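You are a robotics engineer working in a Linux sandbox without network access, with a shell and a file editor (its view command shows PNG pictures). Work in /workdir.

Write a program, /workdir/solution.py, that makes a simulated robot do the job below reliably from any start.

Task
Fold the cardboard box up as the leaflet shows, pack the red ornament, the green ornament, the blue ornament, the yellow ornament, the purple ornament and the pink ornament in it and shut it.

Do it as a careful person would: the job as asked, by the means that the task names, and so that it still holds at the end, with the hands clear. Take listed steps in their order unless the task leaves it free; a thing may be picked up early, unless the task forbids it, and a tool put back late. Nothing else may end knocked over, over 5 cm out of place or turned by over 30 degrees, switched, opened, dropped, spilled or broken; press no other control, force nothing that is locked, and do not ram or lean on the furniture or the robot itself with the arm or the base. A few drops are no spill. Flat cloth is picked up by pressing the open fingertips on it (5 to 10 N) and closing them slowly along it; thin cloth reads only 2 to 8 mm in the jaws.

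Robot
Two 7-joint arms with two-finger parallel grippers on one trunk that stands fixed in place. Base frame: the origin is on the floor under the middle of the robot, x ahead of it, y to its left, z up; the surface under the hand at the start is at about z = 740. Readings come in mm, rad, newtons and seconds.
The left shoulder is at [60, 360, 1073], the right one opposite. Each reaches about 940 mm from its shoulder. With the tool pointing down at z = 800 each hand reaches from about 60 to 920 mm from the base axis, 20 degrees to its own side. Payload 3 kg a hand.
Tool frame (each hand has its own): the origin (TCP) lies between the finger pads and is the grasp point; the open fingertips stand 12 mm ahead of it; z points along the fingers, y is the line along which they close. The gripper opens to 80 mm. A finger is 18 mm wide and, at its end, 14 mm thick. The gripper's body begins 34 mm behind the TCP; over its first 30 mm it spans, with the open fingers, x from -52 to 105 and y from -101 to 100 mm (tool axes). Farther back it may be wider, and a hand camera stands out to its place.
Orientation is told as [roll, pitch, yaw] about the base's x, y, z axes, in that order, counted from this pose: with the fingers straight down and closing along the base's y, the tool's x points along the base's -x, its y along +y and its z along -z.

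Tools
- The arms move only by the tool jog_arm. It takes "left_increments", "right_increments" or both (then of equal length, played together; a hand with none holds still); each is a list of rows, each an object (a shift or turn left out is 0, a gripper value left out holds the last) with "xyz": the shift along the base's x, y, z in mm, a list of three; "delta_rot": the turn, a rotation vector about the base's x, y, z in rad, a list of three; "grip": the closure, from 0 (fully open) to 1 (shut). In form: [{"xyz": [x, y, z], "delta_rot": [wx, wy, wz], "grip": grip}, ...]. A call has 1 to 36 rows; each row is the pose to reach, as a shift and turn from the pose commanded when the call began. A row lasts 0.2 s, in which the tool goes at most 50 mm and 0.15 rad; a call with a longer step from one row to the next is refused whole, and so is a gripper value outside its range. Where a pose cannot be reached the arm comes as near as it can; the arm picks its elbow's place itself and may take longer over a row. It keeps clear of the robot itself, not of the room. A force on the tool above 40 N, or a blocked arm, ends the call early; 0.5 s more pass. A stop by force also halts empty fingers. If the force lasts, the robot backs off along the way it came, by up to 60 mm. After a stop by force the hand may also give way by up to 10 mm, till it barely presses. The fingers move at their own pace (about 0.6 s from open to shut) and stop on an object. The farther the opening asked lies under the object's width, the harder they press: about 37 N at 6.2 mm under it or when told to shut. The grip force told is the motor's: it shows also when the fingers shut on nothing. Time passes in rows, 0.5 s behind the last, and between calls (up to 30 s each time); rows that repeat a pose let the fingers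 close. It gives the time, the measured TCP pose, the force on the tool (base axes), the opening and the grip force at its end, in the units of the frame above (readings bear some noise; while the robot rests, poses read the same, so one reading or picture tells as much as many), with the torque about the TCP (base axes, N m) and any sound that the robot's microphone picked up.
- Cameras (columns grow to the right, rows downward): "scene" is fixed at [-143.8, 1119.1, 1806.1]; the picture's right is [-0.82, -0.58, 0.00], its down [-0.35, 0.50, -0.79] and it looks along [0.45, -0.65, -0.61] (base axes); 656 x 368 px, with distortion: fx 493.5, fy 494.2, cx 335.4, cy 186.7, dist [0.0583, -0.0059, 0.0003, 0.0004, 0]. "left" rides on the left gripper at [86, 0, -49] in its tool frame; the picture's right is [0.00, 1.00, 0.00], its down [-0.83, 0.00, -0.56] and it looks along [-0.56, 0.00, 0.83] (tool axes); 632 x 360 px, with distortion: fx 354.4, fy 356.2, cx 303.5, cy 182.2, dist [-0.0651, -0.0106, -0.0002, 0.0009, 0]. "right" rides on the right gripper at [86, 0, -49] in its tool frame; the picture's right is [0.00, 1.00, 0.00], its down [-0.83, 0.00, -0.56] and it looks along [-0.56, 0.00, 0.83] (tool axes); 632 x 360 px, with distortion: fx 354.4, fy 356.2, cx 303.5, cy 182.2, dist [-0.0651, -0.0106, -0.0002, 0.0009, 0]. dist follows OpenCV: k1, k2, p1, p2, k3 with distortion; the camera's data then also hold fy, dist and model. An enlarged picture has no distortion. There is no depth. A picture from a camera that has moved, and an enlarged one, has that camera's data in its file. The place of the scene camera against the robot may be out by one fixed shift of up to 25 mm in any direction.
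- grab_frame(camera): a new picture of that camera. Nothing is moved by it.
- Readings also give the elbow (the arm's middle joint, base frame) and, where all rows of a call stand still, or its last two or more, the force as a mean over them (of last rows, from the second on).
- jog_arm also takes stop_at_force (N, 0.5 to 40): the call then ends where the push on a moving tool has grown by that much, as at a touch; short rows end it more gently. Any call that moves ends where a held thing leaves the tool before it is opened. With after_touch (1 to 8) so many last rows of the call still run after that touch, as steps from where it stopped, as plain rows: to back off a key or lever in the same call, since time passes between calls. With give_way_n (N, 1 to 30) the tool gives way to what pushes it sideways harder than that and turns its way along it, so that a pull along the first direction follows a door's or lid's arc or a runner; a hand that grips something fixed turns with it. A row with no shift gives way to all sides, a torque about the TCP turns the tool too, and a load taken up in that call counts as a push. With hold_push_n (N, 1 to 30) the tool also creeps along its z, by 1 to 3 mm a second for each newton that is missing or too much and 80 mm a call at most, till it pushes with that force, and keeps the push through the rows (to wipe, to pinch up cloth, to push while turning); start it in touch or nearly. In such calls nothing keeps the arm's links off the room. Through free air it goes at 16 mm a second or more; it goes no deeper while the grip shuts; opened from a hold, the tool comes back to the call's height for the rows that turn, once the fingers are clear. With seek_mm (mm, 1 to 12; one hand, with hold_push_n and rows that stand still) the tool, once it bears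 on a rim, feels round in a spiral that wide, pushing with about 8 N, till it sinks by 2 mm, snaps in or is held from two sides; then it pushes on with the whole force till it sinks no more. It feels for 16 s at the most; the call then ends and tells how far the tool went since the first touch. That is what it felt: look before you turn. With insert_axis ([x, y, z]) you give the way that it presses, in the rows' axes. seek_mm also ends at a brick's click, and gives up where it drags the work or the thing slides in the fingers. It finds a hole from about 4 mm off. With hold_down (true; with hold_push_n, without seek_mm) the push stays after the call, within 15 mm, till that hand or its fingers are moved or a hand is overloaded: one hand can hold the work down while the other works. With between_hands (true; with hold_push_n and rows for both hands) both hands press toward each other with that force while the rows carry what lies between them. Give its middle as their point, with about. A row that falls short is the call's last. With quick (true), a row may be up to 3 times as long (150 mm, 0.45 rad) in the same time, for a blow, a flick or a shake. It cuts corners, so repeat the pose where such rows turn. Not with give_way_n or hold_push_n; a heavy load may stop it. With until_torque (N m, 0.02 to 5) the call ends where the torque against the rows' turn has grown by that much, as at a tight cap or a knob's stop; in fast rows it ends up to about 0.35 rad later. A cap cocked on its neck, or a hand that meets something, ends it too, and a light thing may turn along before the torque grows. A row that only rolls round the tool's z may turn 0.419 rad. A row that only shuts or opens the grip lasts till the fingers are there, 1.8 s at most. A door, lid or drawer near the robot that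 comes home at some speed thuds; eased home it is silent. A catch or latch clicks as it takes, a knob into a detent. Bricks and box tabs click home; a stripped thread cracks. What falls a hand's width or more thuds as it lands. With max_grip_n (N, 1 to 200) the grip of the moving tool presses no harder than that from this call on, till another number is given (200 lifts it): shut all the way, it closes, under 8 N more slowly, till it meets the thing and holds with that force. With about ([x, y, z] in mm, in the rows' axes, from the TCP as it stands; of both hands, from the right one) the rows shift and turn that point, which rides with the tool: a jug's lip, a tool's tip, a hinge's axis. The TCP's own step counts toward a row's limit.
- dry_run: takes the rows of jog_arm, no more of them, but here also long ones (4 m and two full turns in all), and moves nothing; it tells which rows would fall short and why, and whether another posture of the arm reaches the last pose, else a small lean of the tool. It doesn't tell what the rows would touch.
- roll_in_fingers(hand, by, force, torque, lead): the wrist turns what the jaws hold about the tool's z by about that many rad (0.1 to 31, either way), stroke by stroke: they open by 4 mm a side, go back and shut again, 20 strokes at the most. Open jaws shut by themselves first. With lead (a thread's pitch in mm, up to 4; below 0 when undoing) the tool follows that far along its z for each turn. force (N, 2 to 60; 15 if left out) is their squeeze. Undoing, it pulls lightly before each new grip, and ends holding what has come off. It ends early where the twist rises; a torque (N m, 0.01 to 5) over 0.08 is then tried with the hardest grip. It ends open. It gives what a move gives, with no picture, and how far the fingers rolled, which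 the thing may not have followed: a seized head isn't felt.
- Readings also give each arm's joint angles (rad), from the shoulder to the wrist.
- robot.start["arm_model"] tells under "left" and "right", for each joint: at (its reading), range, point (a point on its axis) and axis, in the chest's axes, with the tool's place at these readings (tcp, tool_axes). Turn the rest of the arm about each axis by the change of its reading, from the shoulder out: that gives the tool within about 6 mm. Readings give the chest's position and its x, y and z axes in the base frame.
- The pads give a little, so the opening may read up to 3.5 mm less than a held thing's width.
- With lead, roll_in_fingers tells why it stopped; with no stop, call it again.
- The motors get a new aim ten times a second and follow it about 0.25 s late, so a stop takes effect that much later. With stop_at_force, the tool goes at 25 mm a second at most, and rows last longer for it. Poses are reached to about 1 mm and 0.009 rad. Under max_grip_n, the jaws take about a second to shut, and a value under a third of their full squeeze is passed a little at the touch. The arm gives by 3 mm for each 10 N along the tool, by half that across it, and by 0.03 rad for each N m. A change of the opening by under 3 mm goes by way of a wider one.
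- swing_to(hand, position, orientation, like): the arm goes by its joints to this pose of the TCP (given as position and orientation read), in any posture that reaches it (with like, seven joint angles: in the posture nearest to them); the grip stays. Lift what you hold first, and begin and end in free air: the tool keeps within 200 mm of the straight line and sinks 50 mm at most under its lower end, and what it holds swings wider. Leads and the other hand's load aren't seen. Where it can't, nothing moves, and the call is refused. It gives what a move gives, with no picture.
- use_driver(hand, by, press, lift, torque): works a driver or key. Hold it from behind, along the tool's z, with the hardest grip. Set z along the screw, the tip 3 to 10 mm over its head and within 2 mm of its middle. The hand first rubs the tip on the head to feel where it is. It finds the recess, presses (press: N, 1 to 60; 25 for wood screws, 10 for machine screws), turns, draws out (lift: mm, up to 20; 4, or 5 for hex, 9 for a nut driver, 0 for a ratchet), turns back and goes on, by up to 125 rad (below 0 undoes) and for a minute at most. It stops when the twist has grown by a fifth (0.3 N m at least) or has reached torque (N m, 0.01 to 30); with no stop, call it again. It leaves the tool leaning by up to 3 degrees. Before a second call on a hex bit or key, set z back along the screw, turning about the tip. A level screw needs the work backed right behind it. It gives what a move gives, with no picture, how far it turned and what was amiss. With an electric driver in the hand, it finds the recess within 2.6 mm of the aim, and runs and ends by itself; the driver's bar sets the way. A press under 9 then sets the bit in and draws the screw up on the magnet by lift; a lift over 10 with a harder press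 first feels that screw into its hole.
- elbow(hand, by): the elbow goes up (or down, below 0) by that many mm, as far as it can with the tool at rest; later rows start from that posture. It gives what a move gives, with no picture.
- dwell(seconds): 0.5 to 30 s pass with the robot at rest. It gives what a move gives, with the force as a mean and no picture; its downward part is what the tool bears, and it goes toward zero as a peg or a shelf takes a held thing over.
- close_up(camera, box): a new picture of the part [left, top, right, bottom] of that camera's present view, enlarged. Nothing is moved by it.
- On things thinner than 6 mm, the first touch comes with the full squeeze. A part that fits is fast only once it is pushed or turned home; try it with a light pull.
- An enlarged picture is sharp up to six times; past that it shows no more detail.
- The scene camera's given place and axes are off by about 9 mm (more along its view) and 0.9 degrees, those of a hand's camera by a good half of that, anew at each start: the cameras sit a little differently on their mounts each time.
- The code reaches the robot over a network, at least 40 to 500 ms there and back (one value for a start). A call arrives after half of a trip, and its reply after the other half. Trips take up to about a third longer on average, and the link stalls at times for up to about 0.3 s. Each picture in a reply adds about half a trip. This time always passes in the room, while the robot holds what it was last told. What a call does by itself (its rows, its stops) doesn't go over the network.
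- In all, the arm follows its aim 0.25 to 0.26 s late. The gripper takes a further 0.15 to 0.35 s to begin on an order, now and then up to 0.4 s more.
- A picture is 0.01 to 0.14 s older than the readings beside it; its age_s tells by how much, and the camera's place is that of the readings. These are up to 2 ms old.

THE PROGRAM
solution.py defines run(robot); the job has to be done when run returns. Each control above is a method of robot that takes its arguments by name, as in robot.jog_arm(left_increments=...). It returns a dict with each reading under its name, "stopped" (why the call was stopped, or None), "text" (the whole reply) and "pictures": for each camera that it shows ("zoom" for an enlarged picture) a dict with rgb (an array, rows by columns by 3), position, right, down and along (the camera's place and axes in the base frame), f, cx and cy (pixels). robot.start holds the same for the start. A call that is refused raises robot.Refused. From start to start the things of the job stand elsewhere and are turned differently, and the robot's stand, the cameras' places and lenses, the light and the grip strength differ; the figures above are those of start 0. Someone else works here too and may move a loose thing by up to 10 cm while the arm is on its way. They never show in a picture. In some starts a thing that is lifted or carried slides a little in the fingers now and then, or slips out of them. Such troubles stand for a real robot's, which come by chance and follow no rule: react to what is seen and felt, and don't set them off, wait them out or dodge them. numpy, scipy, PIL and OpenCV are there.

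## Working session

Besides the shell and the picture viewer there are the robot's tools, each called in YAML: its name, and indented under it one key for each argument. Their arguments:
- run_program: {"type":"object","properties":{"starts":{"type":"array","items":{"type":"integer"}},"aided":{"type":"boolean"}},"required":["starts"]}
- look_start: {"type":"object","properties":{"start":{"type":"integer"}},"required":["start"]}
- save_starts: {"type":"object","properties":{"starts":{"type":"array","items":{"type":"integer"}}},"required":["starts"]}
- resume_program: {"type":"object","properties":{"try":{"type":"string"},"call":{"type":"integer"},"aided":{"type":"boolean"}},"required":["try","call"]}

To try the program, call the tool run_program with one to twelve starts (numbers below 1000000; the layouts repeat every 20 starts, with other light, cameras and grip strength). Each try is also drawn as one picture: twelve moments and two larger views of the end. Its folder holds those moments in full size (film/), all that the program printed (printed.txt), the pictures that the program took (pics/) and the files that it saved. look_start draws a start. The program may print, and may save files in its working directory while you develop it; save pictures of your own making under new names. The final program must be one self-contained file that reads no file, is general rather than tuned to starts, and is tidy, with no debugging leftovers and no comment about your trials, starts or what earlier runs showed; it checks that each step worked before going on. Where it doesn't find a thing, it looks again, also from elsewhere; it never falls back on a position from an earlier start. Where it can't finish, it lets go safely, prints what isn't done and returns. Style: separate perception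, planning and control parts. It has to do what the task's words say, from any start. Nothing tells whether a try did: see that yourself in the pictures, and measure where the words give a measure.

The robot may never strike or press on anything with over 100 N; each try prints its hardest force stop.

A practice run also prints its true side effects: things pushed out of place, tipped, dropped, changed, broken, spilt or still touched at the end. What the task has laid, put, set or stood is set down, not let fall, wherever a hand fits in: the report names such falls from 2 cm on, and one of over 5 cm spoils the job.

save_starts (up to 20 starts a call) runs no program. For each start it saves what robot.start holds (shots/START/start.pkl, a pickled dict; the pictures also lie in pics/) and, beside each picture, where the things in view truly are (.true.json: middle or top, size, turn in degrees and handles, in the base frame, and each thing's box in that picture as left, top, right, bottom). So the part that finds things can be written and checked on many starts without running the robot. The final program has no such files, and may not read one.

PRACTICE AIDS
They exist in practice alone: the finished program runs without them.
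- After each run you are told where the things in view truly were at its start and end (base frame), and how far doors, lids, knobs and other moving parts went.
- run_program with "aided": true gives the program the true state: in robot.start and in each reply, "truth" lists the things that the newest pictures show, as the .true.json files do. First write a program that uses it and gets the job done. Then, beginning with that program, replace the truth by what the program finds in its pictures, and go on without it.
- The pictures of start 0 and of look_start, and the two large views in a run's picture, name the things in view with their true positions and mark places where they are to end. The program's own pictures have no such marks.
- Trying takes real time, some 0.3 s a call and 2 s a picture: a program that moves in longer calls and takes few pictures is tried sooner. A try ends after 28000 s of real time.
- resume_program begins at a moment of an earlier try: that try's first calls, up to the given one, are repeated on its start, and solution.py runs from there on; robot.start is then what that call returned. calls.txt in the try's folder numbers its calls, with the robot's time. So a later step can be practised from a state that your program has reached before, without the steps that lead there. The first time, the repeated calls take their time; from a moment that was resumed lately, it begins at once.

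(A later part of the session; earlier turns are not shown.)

```bash
cd /workdir && ls -la . src dev && nproc && free -g
```

```text
.:
total 1876
drwxr-xr-x  9 agent agent    4096 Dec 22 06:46 .
drwxr-xr-x 22 root  root     4096 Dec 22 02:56 ..
drwxr-xr-x  2 agent agent    4096 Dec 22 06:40 __pycache__
drwxr-xr-x  2 agent agent    4096 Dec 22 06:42 dev
-rw-r--r--  1 agent agent 1840319 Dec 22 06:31 m.png
-rwxr-xr-x  1 agent agent      94 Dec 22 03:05 mk
-rw-r--r--  1 agent agent     531 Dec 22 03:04 ortho.py
drwxr-xr-x  2 agent agent    4096 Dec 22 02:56 pics
drwxr-xr-x 61 agent agent    4096 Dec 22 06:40 runs
drwxr-xr-x 12 agent agent    4096 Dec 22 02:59 shots
-rw-r--r--  1 agent agent   20946 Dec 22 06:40 solution.py
drwxr-xr-x  2 agent agent    4096 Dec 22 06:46 src
drwxr-xr-x  3 agent agent    4096 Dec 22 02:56 start0

dev:
total 128
drwxr-xr-x 2 agent agent 4096 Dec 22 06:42 .
drwxr-xr-x 9 agent agent 4096 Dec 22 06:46 ..
-rw-r--r-- 1 agent agent  668 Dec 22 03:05 e1.py
-rw-r--r-- 1 agent agent 1710 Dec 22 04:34 e10.py
-rw-r--r-- 1 agent agent  425 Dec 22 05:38 e11.py
-rw-r--r-- 1 agent agent  911 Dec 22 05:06 e12.py
-rw-r--r-- 1 agent agent  456 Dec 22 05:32 e13.py
-rw-r--r-- 1 agent agent  697 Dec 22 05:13 e14.py
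-rw-r--r-- 1 agent agent  785 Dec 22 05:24 e15.py
-rw-r--r-- 1 agent agent  594 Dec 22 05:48 e16.py
-rw-r--r-- 1 agent agent  509 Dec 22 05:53 e17.py
-rw-r--r-- 1 agent agent  334 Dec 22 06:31 e18.py
-rw-r--r-- 1 agent agent  766 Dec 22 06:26 e19.py
-rw-r--r-- 1 agent agent 1356 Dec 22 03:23 e2.py
-rw-r--r-- 1 agent agent  327 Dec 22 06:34 e20.py
-rw-r--r-- 1 agent agent 1186 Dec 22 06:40 e21.py
-rw-r--r-- 1 agent agent 1084 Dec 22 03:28 e3.py
-rw-r--r-- 1 agent agent  903 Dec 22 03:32 e4.py
-rw-r--r-- 1 agent agent  584 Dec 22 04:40 e5.py
-rw-r--r-- 1 agent agent  981 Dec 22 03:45 e6.py
-rw-r--r-- 1 agent agent  484 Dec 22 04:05 e7.py
-rw-r--r-- 1 agent agent 1926 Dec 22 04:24 e8.py
-rw-r--r-- 1 agent agent 1631 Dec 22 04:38 e9.py
-rw-r--r-- 1 agent agent 2799 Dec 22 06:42 geo.py
-rw-r--r-- 1 agent agent 1653 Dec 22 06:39 kin.py
-rw-r--r-- 1 agent agent 7844 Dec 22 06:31 lib.py
-rw-r--r-- 1 agent agent 1081 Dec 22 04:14 p1.py
-rw-r--r-- 1 agent agent 7340 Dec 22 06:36 s2.py
-rw-r--r-- 1 agent agent 4576 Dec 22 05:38 st.py

src:
total 24
drwxr-xr-x 2 agent agent 4096 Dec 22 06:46 .
drwxr-xr-x 9 agent agent 4096 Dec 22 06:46 ..
-rw-r--r-- 1 agent agent 2480 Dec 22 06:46 00_head.py
-rw-r--r-- 1 agent agent  578 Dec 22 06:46 10_model.py
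-rw-r--r-- 1 agent agent 7307 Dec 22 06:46 30_planning.py
051: body hit flap tip (must be <44 above fingertip). finger outer face probably tapers 14 -> 26 over 39 mm (packing pushed the walls)
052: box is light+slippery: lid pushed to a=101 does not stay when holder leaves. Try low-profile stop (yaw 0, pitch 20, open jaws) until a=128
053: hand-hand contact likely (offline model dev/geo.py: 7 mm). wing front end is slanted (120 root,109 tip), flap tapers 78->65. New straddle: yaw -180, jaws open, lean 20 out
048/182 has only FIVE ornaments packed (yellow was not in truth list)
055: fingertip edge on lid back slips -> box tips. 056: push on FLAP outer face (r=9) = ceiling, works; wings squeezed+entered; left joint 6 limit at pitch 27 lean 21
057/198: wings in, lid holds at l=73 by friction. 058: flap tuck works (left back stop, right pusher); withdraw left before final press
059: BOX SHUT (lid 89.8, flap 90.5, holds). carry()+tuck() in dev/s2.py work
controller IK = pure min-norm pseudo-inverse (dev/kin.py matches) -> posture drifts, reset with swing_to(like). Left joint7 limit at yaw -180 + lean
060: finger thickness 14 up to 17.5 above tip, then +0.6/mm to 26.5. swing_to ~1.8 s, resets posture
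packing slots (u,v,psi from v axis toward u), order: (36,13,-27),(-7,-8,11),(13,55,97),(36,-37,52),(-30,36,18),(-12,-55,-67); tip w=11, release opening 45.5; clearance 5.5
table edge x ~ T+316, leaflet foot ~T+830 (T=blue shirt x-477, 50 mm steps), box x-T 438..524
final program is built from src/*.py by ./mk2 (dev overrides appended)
2
               total        used        free      shared  buff/cache   available
Mem:               3           0           3           0           0           3
Swap:              0           0           0
```

```bash
cd /workdir && cat src/00_head.py src/10_model.py src/30_planning.py
```

```text
"""Fold a cardboard mailer box from its flat blank, pack six ornaments in it and shut it.

The file has five parts: geometry, the model of the box, perception, planning and control.
Lengths are in mm and angles in degrees.  The box frame has its origin on the table under the
middle of the box's base: u points to the lid, v to the left and w up.
"""
import math
from collections import namedtuple

import cv2
import numpy as np
from scipy.optimize import least_squares, minimize
from scipy.spatial.transform import Rotation

HANDS = ('left', 'right')
SIDE = {'left': 1, 'right': -1}
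OTHER = {'left': 'right', 'right': 'left'}
TABLE_Z = 740.0


class Trouble(Exception):
    """A step cannot be finished."""


# ======================================================================================
# Geometry
# ======================================================================================

def vec(*values):
    return np.array(values, float)


def sin(angle):
    return math.sin(math.radians(angle))


def cos(angle):
    return math.cos(math.radians(angle))


def unit(v):
    return v / np.linalg.norm(v, axis=-1, keepdims=True)


def turn(axis, angle):
    """Rotation matrix about a unit axis."""
    x, y, z = axis
    k = np.array([[0, -z, y], [z, 0, -x], [-y, x, 0]])
    return np.eye(3) + sin(angle) * k + (1 - cos(angle)) * k @ k


def heading(angle):
    """Unit vector in the u-w plane, raised by the angle from the u axis."""
    return vec(cos(angle), 0, sin(angle))


U, V, W = np.eye(3)
TOOL_DOWN = np.diag([-1.0, 1.0, -1.0])

Pose = namedtuple('Pose', 'position axes opening')


class Frame:
    """A place and a turn on the table."""

    def __init__(self, x, y, angle, z=TABLE_Z):
        self.origin, self.angle, self.axes = vec(x, y, z), angle, turn(W, angle)

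    def to_base(self, points):
        return self.origin + points @ self.axes.T

    def to_local(self, points):
        return (points - self.origin) @ self.axes

    def moved(self, u=0.0, v=0.0, angle=0.0):
        x, y, z = self.to_base(vec(u, v, 0))
        return Frame(x, y, self.angle + angle, z)

    def towards(self, other, share):
        x, y, z = self.origin + share * (other.origin - self.origin)
        return Frame(x, y, self.angle + share * (other.angle - self.angle), z)

    def path(self, poses):
        """Hand poses given in this frame, told in the base frame."""
        return [Pose(self.to_base(p.position), self.axes @ p.axes, p.opening) for p in poses]


# ======================================================================================
# The box as the leaflet shows it: card panels joined by creases
# ======================================================================================

PLY = 1.4                                       # half the card's thickness
HALF_LENGTH, HALF_WIDTH = 69.0, 86.5            # the base, from its middle to its creases
SIDE_HEIGHT, WALL_HEIGHT, WALL_TOP = 38.5, 39.0, 6.0
EAR_HINGE, LID_LENGTH, LID_HALF_WIDTH = 66.0, 128.0, 82.0
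CAMERA_PLACE, CAMERA_SLANT = (86.0, 0.0, -49.0), 34.2


# ======================================================================================
# Planning: hand paths in the box frame.  They are laid out for the left hand; mirrored()
# gives the right hand's.
# ======================================================================================

OPEN, SHUT = 80.0, 0.0
TIP, HALF_FINGER, FINGER = 12.0, 9.0, 14.0      # fingertip ahead of the TCP, half width, thickness
MIRROR = np.diag([1.0, -1.0, 1.0])


def mirrored(hand, path):
    if hand == 'left':
        return list(path)
    return [Pose(MIRROR @ p.position, MIRROR @ p.axes @ MIRROR, p.opening) for p in path]


def upright(yaw=-90.0, lean=0.0, pitch=0.0):
    """Tool axes with the fingers down; the wrist leans to the left and pitches to the front."""
    return turn(V, -pitch) @ turn(U, -lean) @ turn(W, yaw) @ TOOL_DOWN


def touching(at, axes, opening, point=(0, 0, 0)):
    """The pose that brings a point of the tool to a place."""
    return Pose(vec(*at) - axes @ vec(*point), axes, opening)


def shifted(pose, u=0.0, v=0.0, w=0.0, opening=None):
    return Pose(pose.position + vec(u, v, w), pose.axes, pose.opening if opening is None else opening)


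def watch_pose(u=20.0, v=125.0, w=235.0):
    """Above and beside the box, with the hand camera looking across it."""
    return Pose(vec(u, v, w), upright(), OPEN)


def survey_pose(eye, aim):
    """Puts the hand camera at the eye, looking ahead and down at the aim's u."""
    pitch = math.degrees(math.atan2(aim - eye[0], eye[2])) - CAMERA_SLANT
    return touching(eye, upright(0, 0, pitch), OPEN, CAMERA_PLACE)


def press_pose(w):
    """Open fingertips on the base and the flat lid, out of the other hand's way."""
    return touching((88, 58, w), upright(lean=-8), OPEN, (0, 0, TIP))


def side_pose(v, w, lean=0.0):
    return touching((0, v, w), upright(lean=lean), 48, (-HALF_FINGER, 0, TIP))


def side_lift(angle, radius):
    """The finger's face squeezed against the edge of a side, which rises with it."""
    fade = max(0, 1 - angle / 40)
    height = (radius + (SIDE_HEIGHT - radius) * fade) * sin(angle)
    return side_pose(HALF_WIDTH + radius * cos(angle), height, -8 * max(0, 1 - angle / 60))


def side_push(angle):
    """The fingertip on the outer face of a side."""
    if angle < 90:
        return side_pose(HALF_WIDTH + SIDE_HEIGHT * cos(angle) + PLY * sin(angle),
                         max(1, PLY + SIDE_HEIGHT * sin(angle) - 11))
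    return side_pose(HALF_WIDTH + 28 * cos(angle) + PLY * sin(angle), PLY + 28 * sin(angle) - PLY * cos(angle))


def ear_push(end, angle, w=13.0):
    """Shut fingers on the outer face of the front (end -1) or back (end 1) ear."""
    if angle < 0:
        at, face = vec(end * 96, 89.4 - 47 * sin(angle), w), 1
    else:
        if angle <= 90:
            radius, face = np.interp(angle, [0, 30, 55, 90], [32, 36, 42, 38.6]), 1
        else:
            radius, face = np.interp(angle, [90, 110, 160], [20.6, 19.5, 28]), -1
        at = (vec(end * EAR_HINGE, 88, w) + radius * vec(end * cos(angle), -sin(angle), 0)
              + PLY * vec(end * sin(angle), cos(angle), 0))
    away = unit(vec(end * max(sin(angle), 0), max(cos(angle), 0), 0))
    return touching(at, turn(np.cross(W, away), 10) @ upright(), SHUT, (-HALF_FINGER * face, -end * FINGER, TIP))


def side_nudge(v, w):
    return touching((-45, v, w), upright(), SHUT, (-HALF_FINGER, 0, TIP))


def strip_pose(u, w, pitch, opening=44.0, outside=False):
    """The tip of the rear finger, by its outer face or its pad, at the front strip."""
    point = (0, opening / 2 + FINGER * outside, TIP)
    return touching((u, 12, w), upright(pitch=pitch), opening, point)


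def strip_point(wall, bend, radius):
    """(u, w) on the outer face of the inner wall, which is bent so far from the front wall."""
    top = min(max(bend - 11, bend / 2), 85)
    point = (vec(-HALF_LENGTH, 0, PLY) + WALL_HEIGHT * heading(180 - wall) + WALL_TOP * heading(180 - wall - top)
             + radius * heading(180 - wall - bend) + PLY * heading(270 - wall - bend))
    return point[0], point[2]


def pinch_pose(w=27.0, opening=SHUT, tipped=0.0):
    """Jaws across the double front wall; the box may be tipped up about its front edge."""
    tip, edge = turn(V, -tipped), vec(-70, 0, 0)
    return Pose(edge + tip @ (vec(-66, 58, w) - edge), tip @ upright(), opening)


def lid_point(wall, lid, along, inward=0.0):
    """A point of the lid's middle line for these angles of the back wall and the lid."""
    return (vec(HALF_LENGTH, 0, PLY) + WALL_HEIGHT * heading(wall)
            + along * heading(wall + lid) + inward * heading(wall + lid + 90))


def wing_lift(wall, lid, lean=25.0, tipped=0.0):
    """Slanted fingers under the edge of the flat wing."""
    edge = vec(-70, 0, 0)
    at = edge + turn(V, -tipped) @ (lid_point(wall, lid, 90, -PLY) + 113 * V - edge)
    return touching(at, upright(lean=lean), SHUT, (-HALF_FINGER, -FINGER, -TIP))


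def wing_grip(wall, lid, wing, opening, radius=22.0, inward=0.0, facing=None):
    """Jaws on the wing, coming slantwise from its front end."""
    angle = wall + lid if facing is None else facing
    along = heading(angle)
    out = V * cos(wing) + heading(angle + 90) * sin(wing)
    z, x = -along * cos(35) - out * sin(35), out * cos(35) - along * sin(35)
    at = lid_point(wall, lid, 98, inward) + LID_HALF_WIDTH * V + radius * out
    return Pose(at, np.stack([x, np.cross(z, x), z], 1), opening)


def flap_grip(wall, flap, opening, radius=19.0, inward=0.0, v=45.0):
    """Jaws on the flap, coming from its free edge."""
    angle = wall + 5 + flap
    at = lid_point(wall, 5, LID_LENGTH) + radius * heading(angle) + inward * heading(angle + 90) + v * V
    return Pose(at, upright(pitch=angle - 90), opening)


def flap_point(wall, lid, direction, radius):
    """A point on the outer face of the flap, which points that way."""
    return lid_point(wall, lid, LID_LENGTH) + radius * heading(direction) + PLY * heading(direction - 90)


def lid_push(wall, lid, lean=0.0, pitch=0.0, v=35.0, radius=9.0):
    """The inner finger on the flap's root, where its push bears down on the box."""
    at = flap_point(wall, lid, min(wall + lid + 60, 180 + pitch), radius) + v * V
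    return touching(at, upright(-180, lean, pitch), OPEN, (-HALF_FINGER, OPEN / 2, TIP))


def lid_straddle(lid, v):
    """As lid_push, with the outer finger beside the left wing at v."""
    lean, pitch, radius = (np.interp(lid, [38, 74], span) for span in ((25, 21), (0, 12), (9, 2)))
    return lid_push(90, lid, lean, pitch, v - OPEN * cos(lean), radius)


def wing_push(lid, v):
    """Shut fingers beside the wing."""
    axes = upright(lean=20, pitch=np.interp(lid, [38, 74], [-20, 12]))
    return touching(lid_point(90, lid, 97, 17) + v * V, axes, SHUT, (-HALF_FINGER, 0, TIP))


def front_stop():
    return touching((-HALF_LENGTH - PLY, 0, 25), upright(0, 0, 20), OPEN, (-HALF_FINGER, 0, TIP))


def back_stop():
    return touching((HALF_LENGTH + PLY, 0, 35), upright(-180, 0, -12), OPEN, (-HALF_FINGER, 0, TIP))


def flap_push(lid, flap):
    return touching(flap_point(90, lid, 90 + lid + flap, 16), upright(0, 0, 12), OPEN, (-HALF_FINGER, 0, TIP))


def lid_press(lid):
    return touching(lid_point(90, lid, 116, -PLY), upright(0, 0, 12), OPEN, (HALF_FINGER, 0, TIP))
```

```bash
cd /workdir && cat mk; cat dev/lib.py; cat dev/st.py
```

```text
#!/bin/bash
cd /workdir; cat dev/lib.py "$@" > solution.py; python3 -m py_compile solution.py
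import json, math, pickle
import numpy as np, cv2
from PIL import Image
from scipy.spatial.transform import Rotation as Rot, Slerp
np.set_printoptions(precision=1, suppress=True, linewidth=200)
R0 = np.diag([-1., 1., -1.])
HANDS = ('left', 'right')
def V(*a): return np.array(a, float)
def unit(v): v = np.asarray(v, float); return v / np.linalg.norm(v)
def rot(axis, deg):
    ax = {'x': V(1,0,0), 'y': V(0,1,0), 'z': V(0,0,1)}[axis] if isinstance(axis, str) else unit(axis)
    return Rot.from_rotvec(ax * math.radians(deg)).as_matrix()
CAM_P = V(86, 0, -49)
CAM_R = np.array([[0,1,0],[-0.8268,0,-0.5625],[-0.5625,0,0.8268]]).T
def look_pose(eye, target, down):
    a = unit(np.array(target) - eye); r = unit(np.cross(down, a)); d = np.cross(a, r)
    R = np.stack([r, d, a], 1) @ CAM_R.T
    return np.array(eye) - R @ CAM_P, R
def slack(h,p,R):
    d=p-R[:,2]*207-V(60,360 if h=='left' else -360,1073); a=d@R[:,2]
    return 719-math.hypot(np.linalg.norm(d-a*R[:,2])-88,a)
LOG=[]
class Bot:
    def __init__(s, robot):
        s.r = robot; s.last = robot.start; s.cmd = {}; s.grip = {}; s.truth = {}; s.n = 0
        s.note(robot.start)
        for h in HANDS:
            s.sync(h); s.grip[h] = float(np.clip(1 - s.last[h + '_opening'] / 80, 0, 1))
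    def note(s, r):
        if 'left_position' in r: s.last = r; LOG.append({k:v for k,v in r.items() if k.startswith(('left_','right_'))})
        for t in r.get('truth') or []: s.truth[t['name']] = t
        if r.get('truth'): s.fresh={t['name'] for t in r['truth']}
        return r
    def pose(s, h):
        return V(*s.last[h + '_position']), Rot.from_euler('xyz', s.last[h + '_orientation']).as_matrix() @ R0
    def force(s, h): return V(*s.last[h + '_wrist_force'])
    def sync(s, h): s.cmd[h] = s.pose(h)
    def play(s, paths, step=45., turn=0.14, hold=0, **kw):
        """paths: hand -> list of (p, R, grip); equal lengths."""
        rows = {h: [] for h in paths}; prev = {h: (*s.cmd[h], s.grip[h]) for h in paths}
        for i in range(len(next(iter(paths.values())))):
            nxt = {}
            for h in paths:
                w = list(paths[h][i]) + [None] * 2
                nxt[h] = tuple(prev[h][k] if w[k] is None else w[k] for k in range(3))
            n = 1
            for h in paths:
                n = max(n, math.ceil(np.linalg.norm(nxt[h][0] - prev[h][0]) / step), math.ceil(Rot.from_matrix(nxt[h][1] @ prev[h][1].T).magnitude() / turn))
            for h in paths:
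                rv = Rot.from_matrix(nxt[h][1] @ prev[h][1].T).as_rotvec()
                for k in range(1, n + 1):
                    rows[h].append((prev[h][0] + (nxt[h][0] - prev[h][0]) * k / n, Rot.from_rotvec(rv * k / n).as_matrix() @ prev[h][1], nxt[h][2]))
            prev = nxt
        for h in paths: rows[h] += [rows[h][-1]] * hold
        N = len(next(iter(rows.values())))
        sl = {h[0]: round(min(slack(h, p, Q) for p, Q, g in rows[h])) for h in rows}
        if min(sl.values()) < 25: print('slack', sl)
        for a in range(0, N, 36):
            args = {}
            for h in paths:
                p0, Q0 = s.cmd[h]
                args[h + '_increments'] = [{'xyz': (p - p0).tolist(), 'delta_rot': Rot.from_matrix(Q @ Q0.T).as_rotvec().tolist(), 'grip': float(g)} for p, Q, g in rows[h][a:a + 36]]
            r = s.note(s.r.jog_arm(**args, **kw)); s.n += 1
            for h in paths:
                p, Q, g = rows[h][a:a + 36][-1]; s.cmd[h] = (p, Q); s.grip[h] = g
            txt = [l for l in r['text'].split('\n') if not l.startswith(('left_', 'right_', 'chest', 'clock', 'left joints', 'right joints', 'stops so far'))]
            if txt: print('  #', s.n, ' | '.join(txt).replace('the force on the tool changed by as much as was asked; the commanded pose now lies on the row\'s line, as far along as the tool got','touch')[:200])
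            if 'out of reach' in r['text']: raise Abort('reach')
            if r['stopped']:
                for h in paths: s.sync(h)
                if 'held thing' in r['text']:
                    k=a+int(r['text'].split('stopped in row ')[1].split()[0])-1
                    return s.play({h:rows[h][k:] for h in paths},step,turn,0,**kw)
                if 'limit' in r['text'] or 'blocked' in r['text']: raise Abort(ang(s))
                return r
        return r
    def go(s, h, p=None, R=None, g=None, **kw): return s.play({h: [(p, R, g)]}, **kw)
    def pic(s, cam, box=None):
        s.n += 1
        r = s.note(s.r.grab_frame(camera=cam) if box is None else s.r.close_up(camera=cam, box=[int(b) for b in box]))
        return r['pictures']['zoom' if box is not None else cam]
def proj(c, P):
    d = np.asarray(P) - c['position']; z = d @ c['along']; x = d @ c['right'] / z; y = d @ c['down'] / z
    if 'dist' in c:
        k1, k2, p1, p2, k3 = c['dist']; r2 = x*x + y*y; g = 1 + k1*r2 + k2*r2*r2
        x, y = x*g + 2*p1*x*y + p2*(r2 + 2*x*x), y*g + p1*(r2 + 2*y*y) + 2*p2*x*y
    return np.stack([x*c['f'] + c['cx'], y*c.get('fy', c['f']) + c['cy']], -1)
def sheet(ims, name, cols=3):
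    h = max(i.shape[0] for i in ims); w = max(i.shape[1] for i in ims); n = -(-len(ims) // cols)
    o = np.zeros((h * n, w * min(cols, len(ims)), 3), np.uint8)
    for k, i in enumerate(ims): o[k // cols * h:k // cols * h + i.shape[0], k % cols * w:k % cols * w + i.shape[1]] = i
    Image.fromarray(o).save(name)
class Box:
    def __init__(s, b):
        t = b.truth['cardboard box']; s.o = V(t['centre'][0], t['centre'][1], 740); s.R = rot('z', t['yaw'] + 90)
    def P(s, u, v, w): return s.o + s.R @ V(u, v, w)
    def loc(s, p): return (p - s.o) @ s.R
def ang(b):
    return ' '.join(''.join(w[0] for w in k.split()[2:]) + (':' if k in b.fresh else '?') + '%.0f' % t['now'] for k, t in sorted(b.truth.items()) if 'now' in t and abs(t['now']) > 0.6)
def rep(b, B, h, tag=''):
    t = b.truth['cardboard box']
    print(tag, h[0], B.loc(b.cmd[h][0]), 'e', (b.pose(h)[0] - b.cmd[h][0]) @ B.R, 'F', b.force(h) @ B.R, 'o', b.last[h + '_opening'], '|', ang(b), '|', B.loc(V(*t['centre'])).round().astype(int), int(t['yaw']), t.get('tilt') or '')
def rep2(b,B,tag=''):
    t = b.truth['cardboard box']
    s=' '.join(f"{h[0]}{B.loc(b.pose(h)[0])} F{b.force(h) @ B.R}" for h in HANDS)
    print(tag, s, '|', ang(b), '|', B.loc(V(*t['centre'])).round().astype(int), int(t['yaw']), t.get('tilt') or '')
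sin=lambda d: math.sin(math.radians(d)); cos=lambda d: math.cos(math.radians(d))
def yawR(B,deg): return B.R@rot('z',deg)@R0
OUT={'left':-90,'right':90}; SG={'left':1,'right':-1}; OTHER={'left':'right','right':'left'}
def peek(b,B,ims,half=95):
    c=b.r.start['pictures'].get('scene') if not hasattr(b,'sc') else b.sc
    if c is None: c=b.pic('scene')
    b.sc=c
    x,y=proj(c,B.P(20,0,50)); k=half*c['f']/np.linalg.norm(B.o-c['position'])*2.6
    ims.append(b.pic('scene',[max(x-k,0),max(y-k*.6,0),min(x+k,655),min(y+k*.6,367)])['rgb'])
def hold(b,B,h,u,v,R,g,N=28,z=15):
    R=B.R@rot('x',-SG[h]*8)@B.R.T@R; z+=1.3
    b.play({h:[(B.P(u,v,z+45),R,g),(B.P(u,v,z+20),),(B.P(u,v,z+10),),(B.P(u,v,z+6),)]})
    b.go(h,B.P(u,v,z-4),stop_at_force=4,step=3)
    b.go(h,hold=4,hold_push_n=N,hold_down=True,insert_axis=[0,0,-1])
def unhold(b,h,up=50):
    b.go(h,b.cmd[h][0]+V(0,0,up+12)); b.sync(h)
def reB(b,B):
    t=b.truth['cardboard box']; B.o=V(t['centre'][0],t['centre'][1],740); B.R=rot('z',t['yaw']+90)
def tp(B,R,pt,u,v,w,g=None): return (B.P(u,v,w)-R@V(*pt),R,g)
def resume(b,**kw):
    """after a resume: round the measured tool poses' grips"""
    for h in HANDS:
        if b.grip[h]>.97: b.grip[h]=1.
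        if b.grip[h]<.03: b.grip[h]=0.
class Abort(Exception): pass
def A(b,name): return b.truth['cardboard box '+name]['now']
def need(ok,msg):
    if not ok: raise Abort(msg)
def run(robot):
    try: main(robot)
    except Abort as e: print('ABORT',e)
    pickle.dump(LOG,open('log.pkl','wb'))
def sides(b,B,top=150):
    def both(pts,**kw):
        return b.play({h:[tp(B,B.R@rot('x',SG[h]*t)@rot('z',OUT[h])@R0,(-9,0,12),0,SG[h]*v,w,.4) for v,w,t in pts] for h in HANDS},**kw)
    both([(130,120,8),(130,30,8),(130,12,8)]); both([(130,-.3,8)],step=4,hold=1)
    both([(118,0,8)],step=3,hold=1)
    arc=lambda a,r: (86.5+r*cos(a),(r+(38.5-r)*max(0,1-a/40))*sin(a),8*max(0,1-a/60))
    both([arc(a,31.5) for a in (4,8,12)],hold=1)
    both([arc(a,32.5) for a in (16,20,25)],hold=1)
    both([arc(a,34.5) for a in range(30,71,5)],hold=1)
    both([(102,46,0),(128,46,0),(128,8,0)],step=14,hold=1)
    def at(a):
        if a<90: return (86.5+38.5*cos(a)+1.4*sin(a),max(1,1.4+38.5*sin(a)-11),0)
        return (86.5+28*cos(a)+1.4*sin(a),1.4+28*sin(a)-1.4*cos(a),0)
    both([at(a) for a in np.linspace(30,top,16)],hold=20); rep2(b,B,'over')
    both([at(a) for a in np.linspace(125,65,5)]+[(106,70,0)]); rep2(b,B,'back')
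def ear(b,B,h,e,top=160,dbg=False):
    s=SG[h]
    def at(a,w=13,t=10):
        d=V(e*cos(a),-s*sin(a),0); n=V(e*sin(a),s*cos(a),0)
        r,k=(np.interp(a,[0,30,55,90],[32,36,42,38.6]),1) if a<=90 else (np.interp(a,[90,110,160],[20.6,19.5,28]),-1)
        p=V(e*66,s*88,w)+r*d+n*1.4 if a>=0 else V(e*96,s*(89.4-47*sin(a)),w)
        m=V(e*max(sin(a),0),s*max(cos(a),0),0); R=B.R@Rot.from_rotvec(np.cross(V(0,0,1),m)*math.radians(t)).as_matrix()@rot('z',OUT[h])@R0
        return tp(B,R,(-9*k,-e*s*14,12),*p,1)
    a0=-45 if e<0 else -45; b.play({h:[at(a0,70),at(a0,30),at(a0,18),at(a0)]})
    if dbg:
        for a in (0,30,60,80,100,120): b.play({h:[at(a)]},step=6,hold=1); rep2(b,B,a)
    b.play({h:[at(a) for a in ([-30,-15]+list(np.linspace(0,top,15)))]},hold=22); rep2(b,B,'ear')
    b.play({h:[at(a) for a in np.linspace(top-15,min(top/2-5,80),4)]+[at(min(top/2-5,80),60)]}); rep2(b,B,'rel')

def pinch_side(b,B,h,u=45,tilt=25):
    s=SG[h]; R=B.R@rot('y',tilt)@R0
    b.play({h:[(B.P(u,s*92,120),R,.5),(B.P(u,s*92,60),)]})
    b.play({h:[(B.P(u,s*88,27),),(B.P(u,s*86.5,26.5),)]},step=15,hold=1); b.go(h,g=1,hold=2)
def unpinch(b,B,h,u=45):
    s=SG[h]; b.go(h,g=.5,hold=2); b.play({h:[(B.P(u+20,s*90,90),),(B.P(u+20,s*200,180),)]})
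def Wp(B,u,w,t,o,out=0,v=12):
    return tp(B,B.R@rot('y',-t)@rot('z',-90)@R0,(0,o/2+out,12),u,v,w,1-o/80)
def wgo(b,B,pts,tag,**kw):
    r=b.play({'left':pts},**kw); p,R=b.pose('left'); t=b.truth['cardboard box']; o=b.last['left_opening']
    if tag: print(tag,B.loc(p+R@V(0,o/2,12))[[0,2]],o,(b.force('left')@B.R)[[0,2]],ang(b),B.loc(V(*t['centre'])).round()[0])
    return b.force('left')@B.R
def K(fw,psi,r):
    wt=min(max(psi-11,psi/2),85); d=lambda a:V(-cos(a),sin(a))
    return V(-69,1.4)+39*d(fw)+6*d(fw+wt)+r*d(fw+psi)+1.4*d(fw+psi-90)
def front_up(b,B):
    W=lambda u,w,t: Wp(B,u,w,t,44,14); go=lambda *a,**k: wgo(b,B,*a,**k)
    go([W(-157,110,-3),W(-157,30,-3),W(-157,18,-3),W(-157,8,-3)],''); go([W(-157,-1,-3)],'',step=4,hold=1)
    go([W(-147.5,-.8,-3)],'',step=3,hold=1)
    r=78.5
    for a0,a1 in ((0,8),(8,18),(18,30),(30,43),(43,56)):
        F=go([W(-69-r*cos(a),r*sin(a),-3) for a in np.linspace(a0,a1,4)[1:]],a1,hold=2)
        Fr=-F[0]*cos(a1)+F[2]*sin(a1); r+=np.clip((Fr-4.8)*.45,-2,2)
    go([W(-135,72,0),W(-170,72,0),W(-165,35,2),W(-165,20,2),W(-165,12,2)],'')
    go([W(-69-78*cos(a),78*sin(a),a*.5) for a in range(8,61,6)]+[W(*K(*k),30) for k in ((65,10,32),(75,10,32),(84,10,32))],'up',hold=1)
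def roll(b,B):
    W=lambda *a: Wp(B,*a); go=lambda *a,**k: wgo(b,B,*a,**k)
    go([W(*K(*k),30,44,14) for k in ((90,18,32),(91,30,32))],'30',hold=1)
    go([W(*K(*k),30,44,14) for k in ((91,45,34),(91,58,38))],'58',hold=1)
    go([W(*K(91,64,29),30,44),W(*K(91,68,30),30,44)],'68',hold=1)
    go([W(*K(88,a,30),30,44) for a in (76,84,92)],'92',hold=1)
    go([W(*K(88,a,30),30,44) for a in (98,104)],'104',hold=1)
    go([W(*K(88,a,30),t,44) for a,t in ((113,27),(122,23))],'122',hold=1)
    need(A(b,'wall top')>45,'wt')
    unhold(b,'right'); b.go('right',B.P(90,-200,150))
    go([W(-41,24,12,38),W(-45,19,0,30)],'138',hold=1)
    go([W(-50,13,-8,27)],'148',hold=1,step=4)
    go([W(-62,12,-8,0)],'shut',hold=3,step=4)
    go([W(-66,12,-3,0),W(-66,12,0,0)],'up',hold=2)
    go([W(-66,12,0,0)],'light',hold=3,max_grip_n=6)
    go([W(-66,7,0,0)],'press',hold=3,step=2)
    go([W(-46,11,0,40)],'open',hold=1,max_grip_n=200)
def erect(b,B,h,u=-45):
    s=SG[h]; R=yawR(B,OUT[h]); at=lambda v,w: tp(B,R,(-9,0,12),u,s*v,w,1)
    b.play({h:[at(104,60),at(104,22),at(96,22),at(90,22),at(86.5,22)]},hold=6); rep2(b,B,'erect')
    b.play({h:[at(100,22),at(100,70)]}); rep2(b,B,'free')
```

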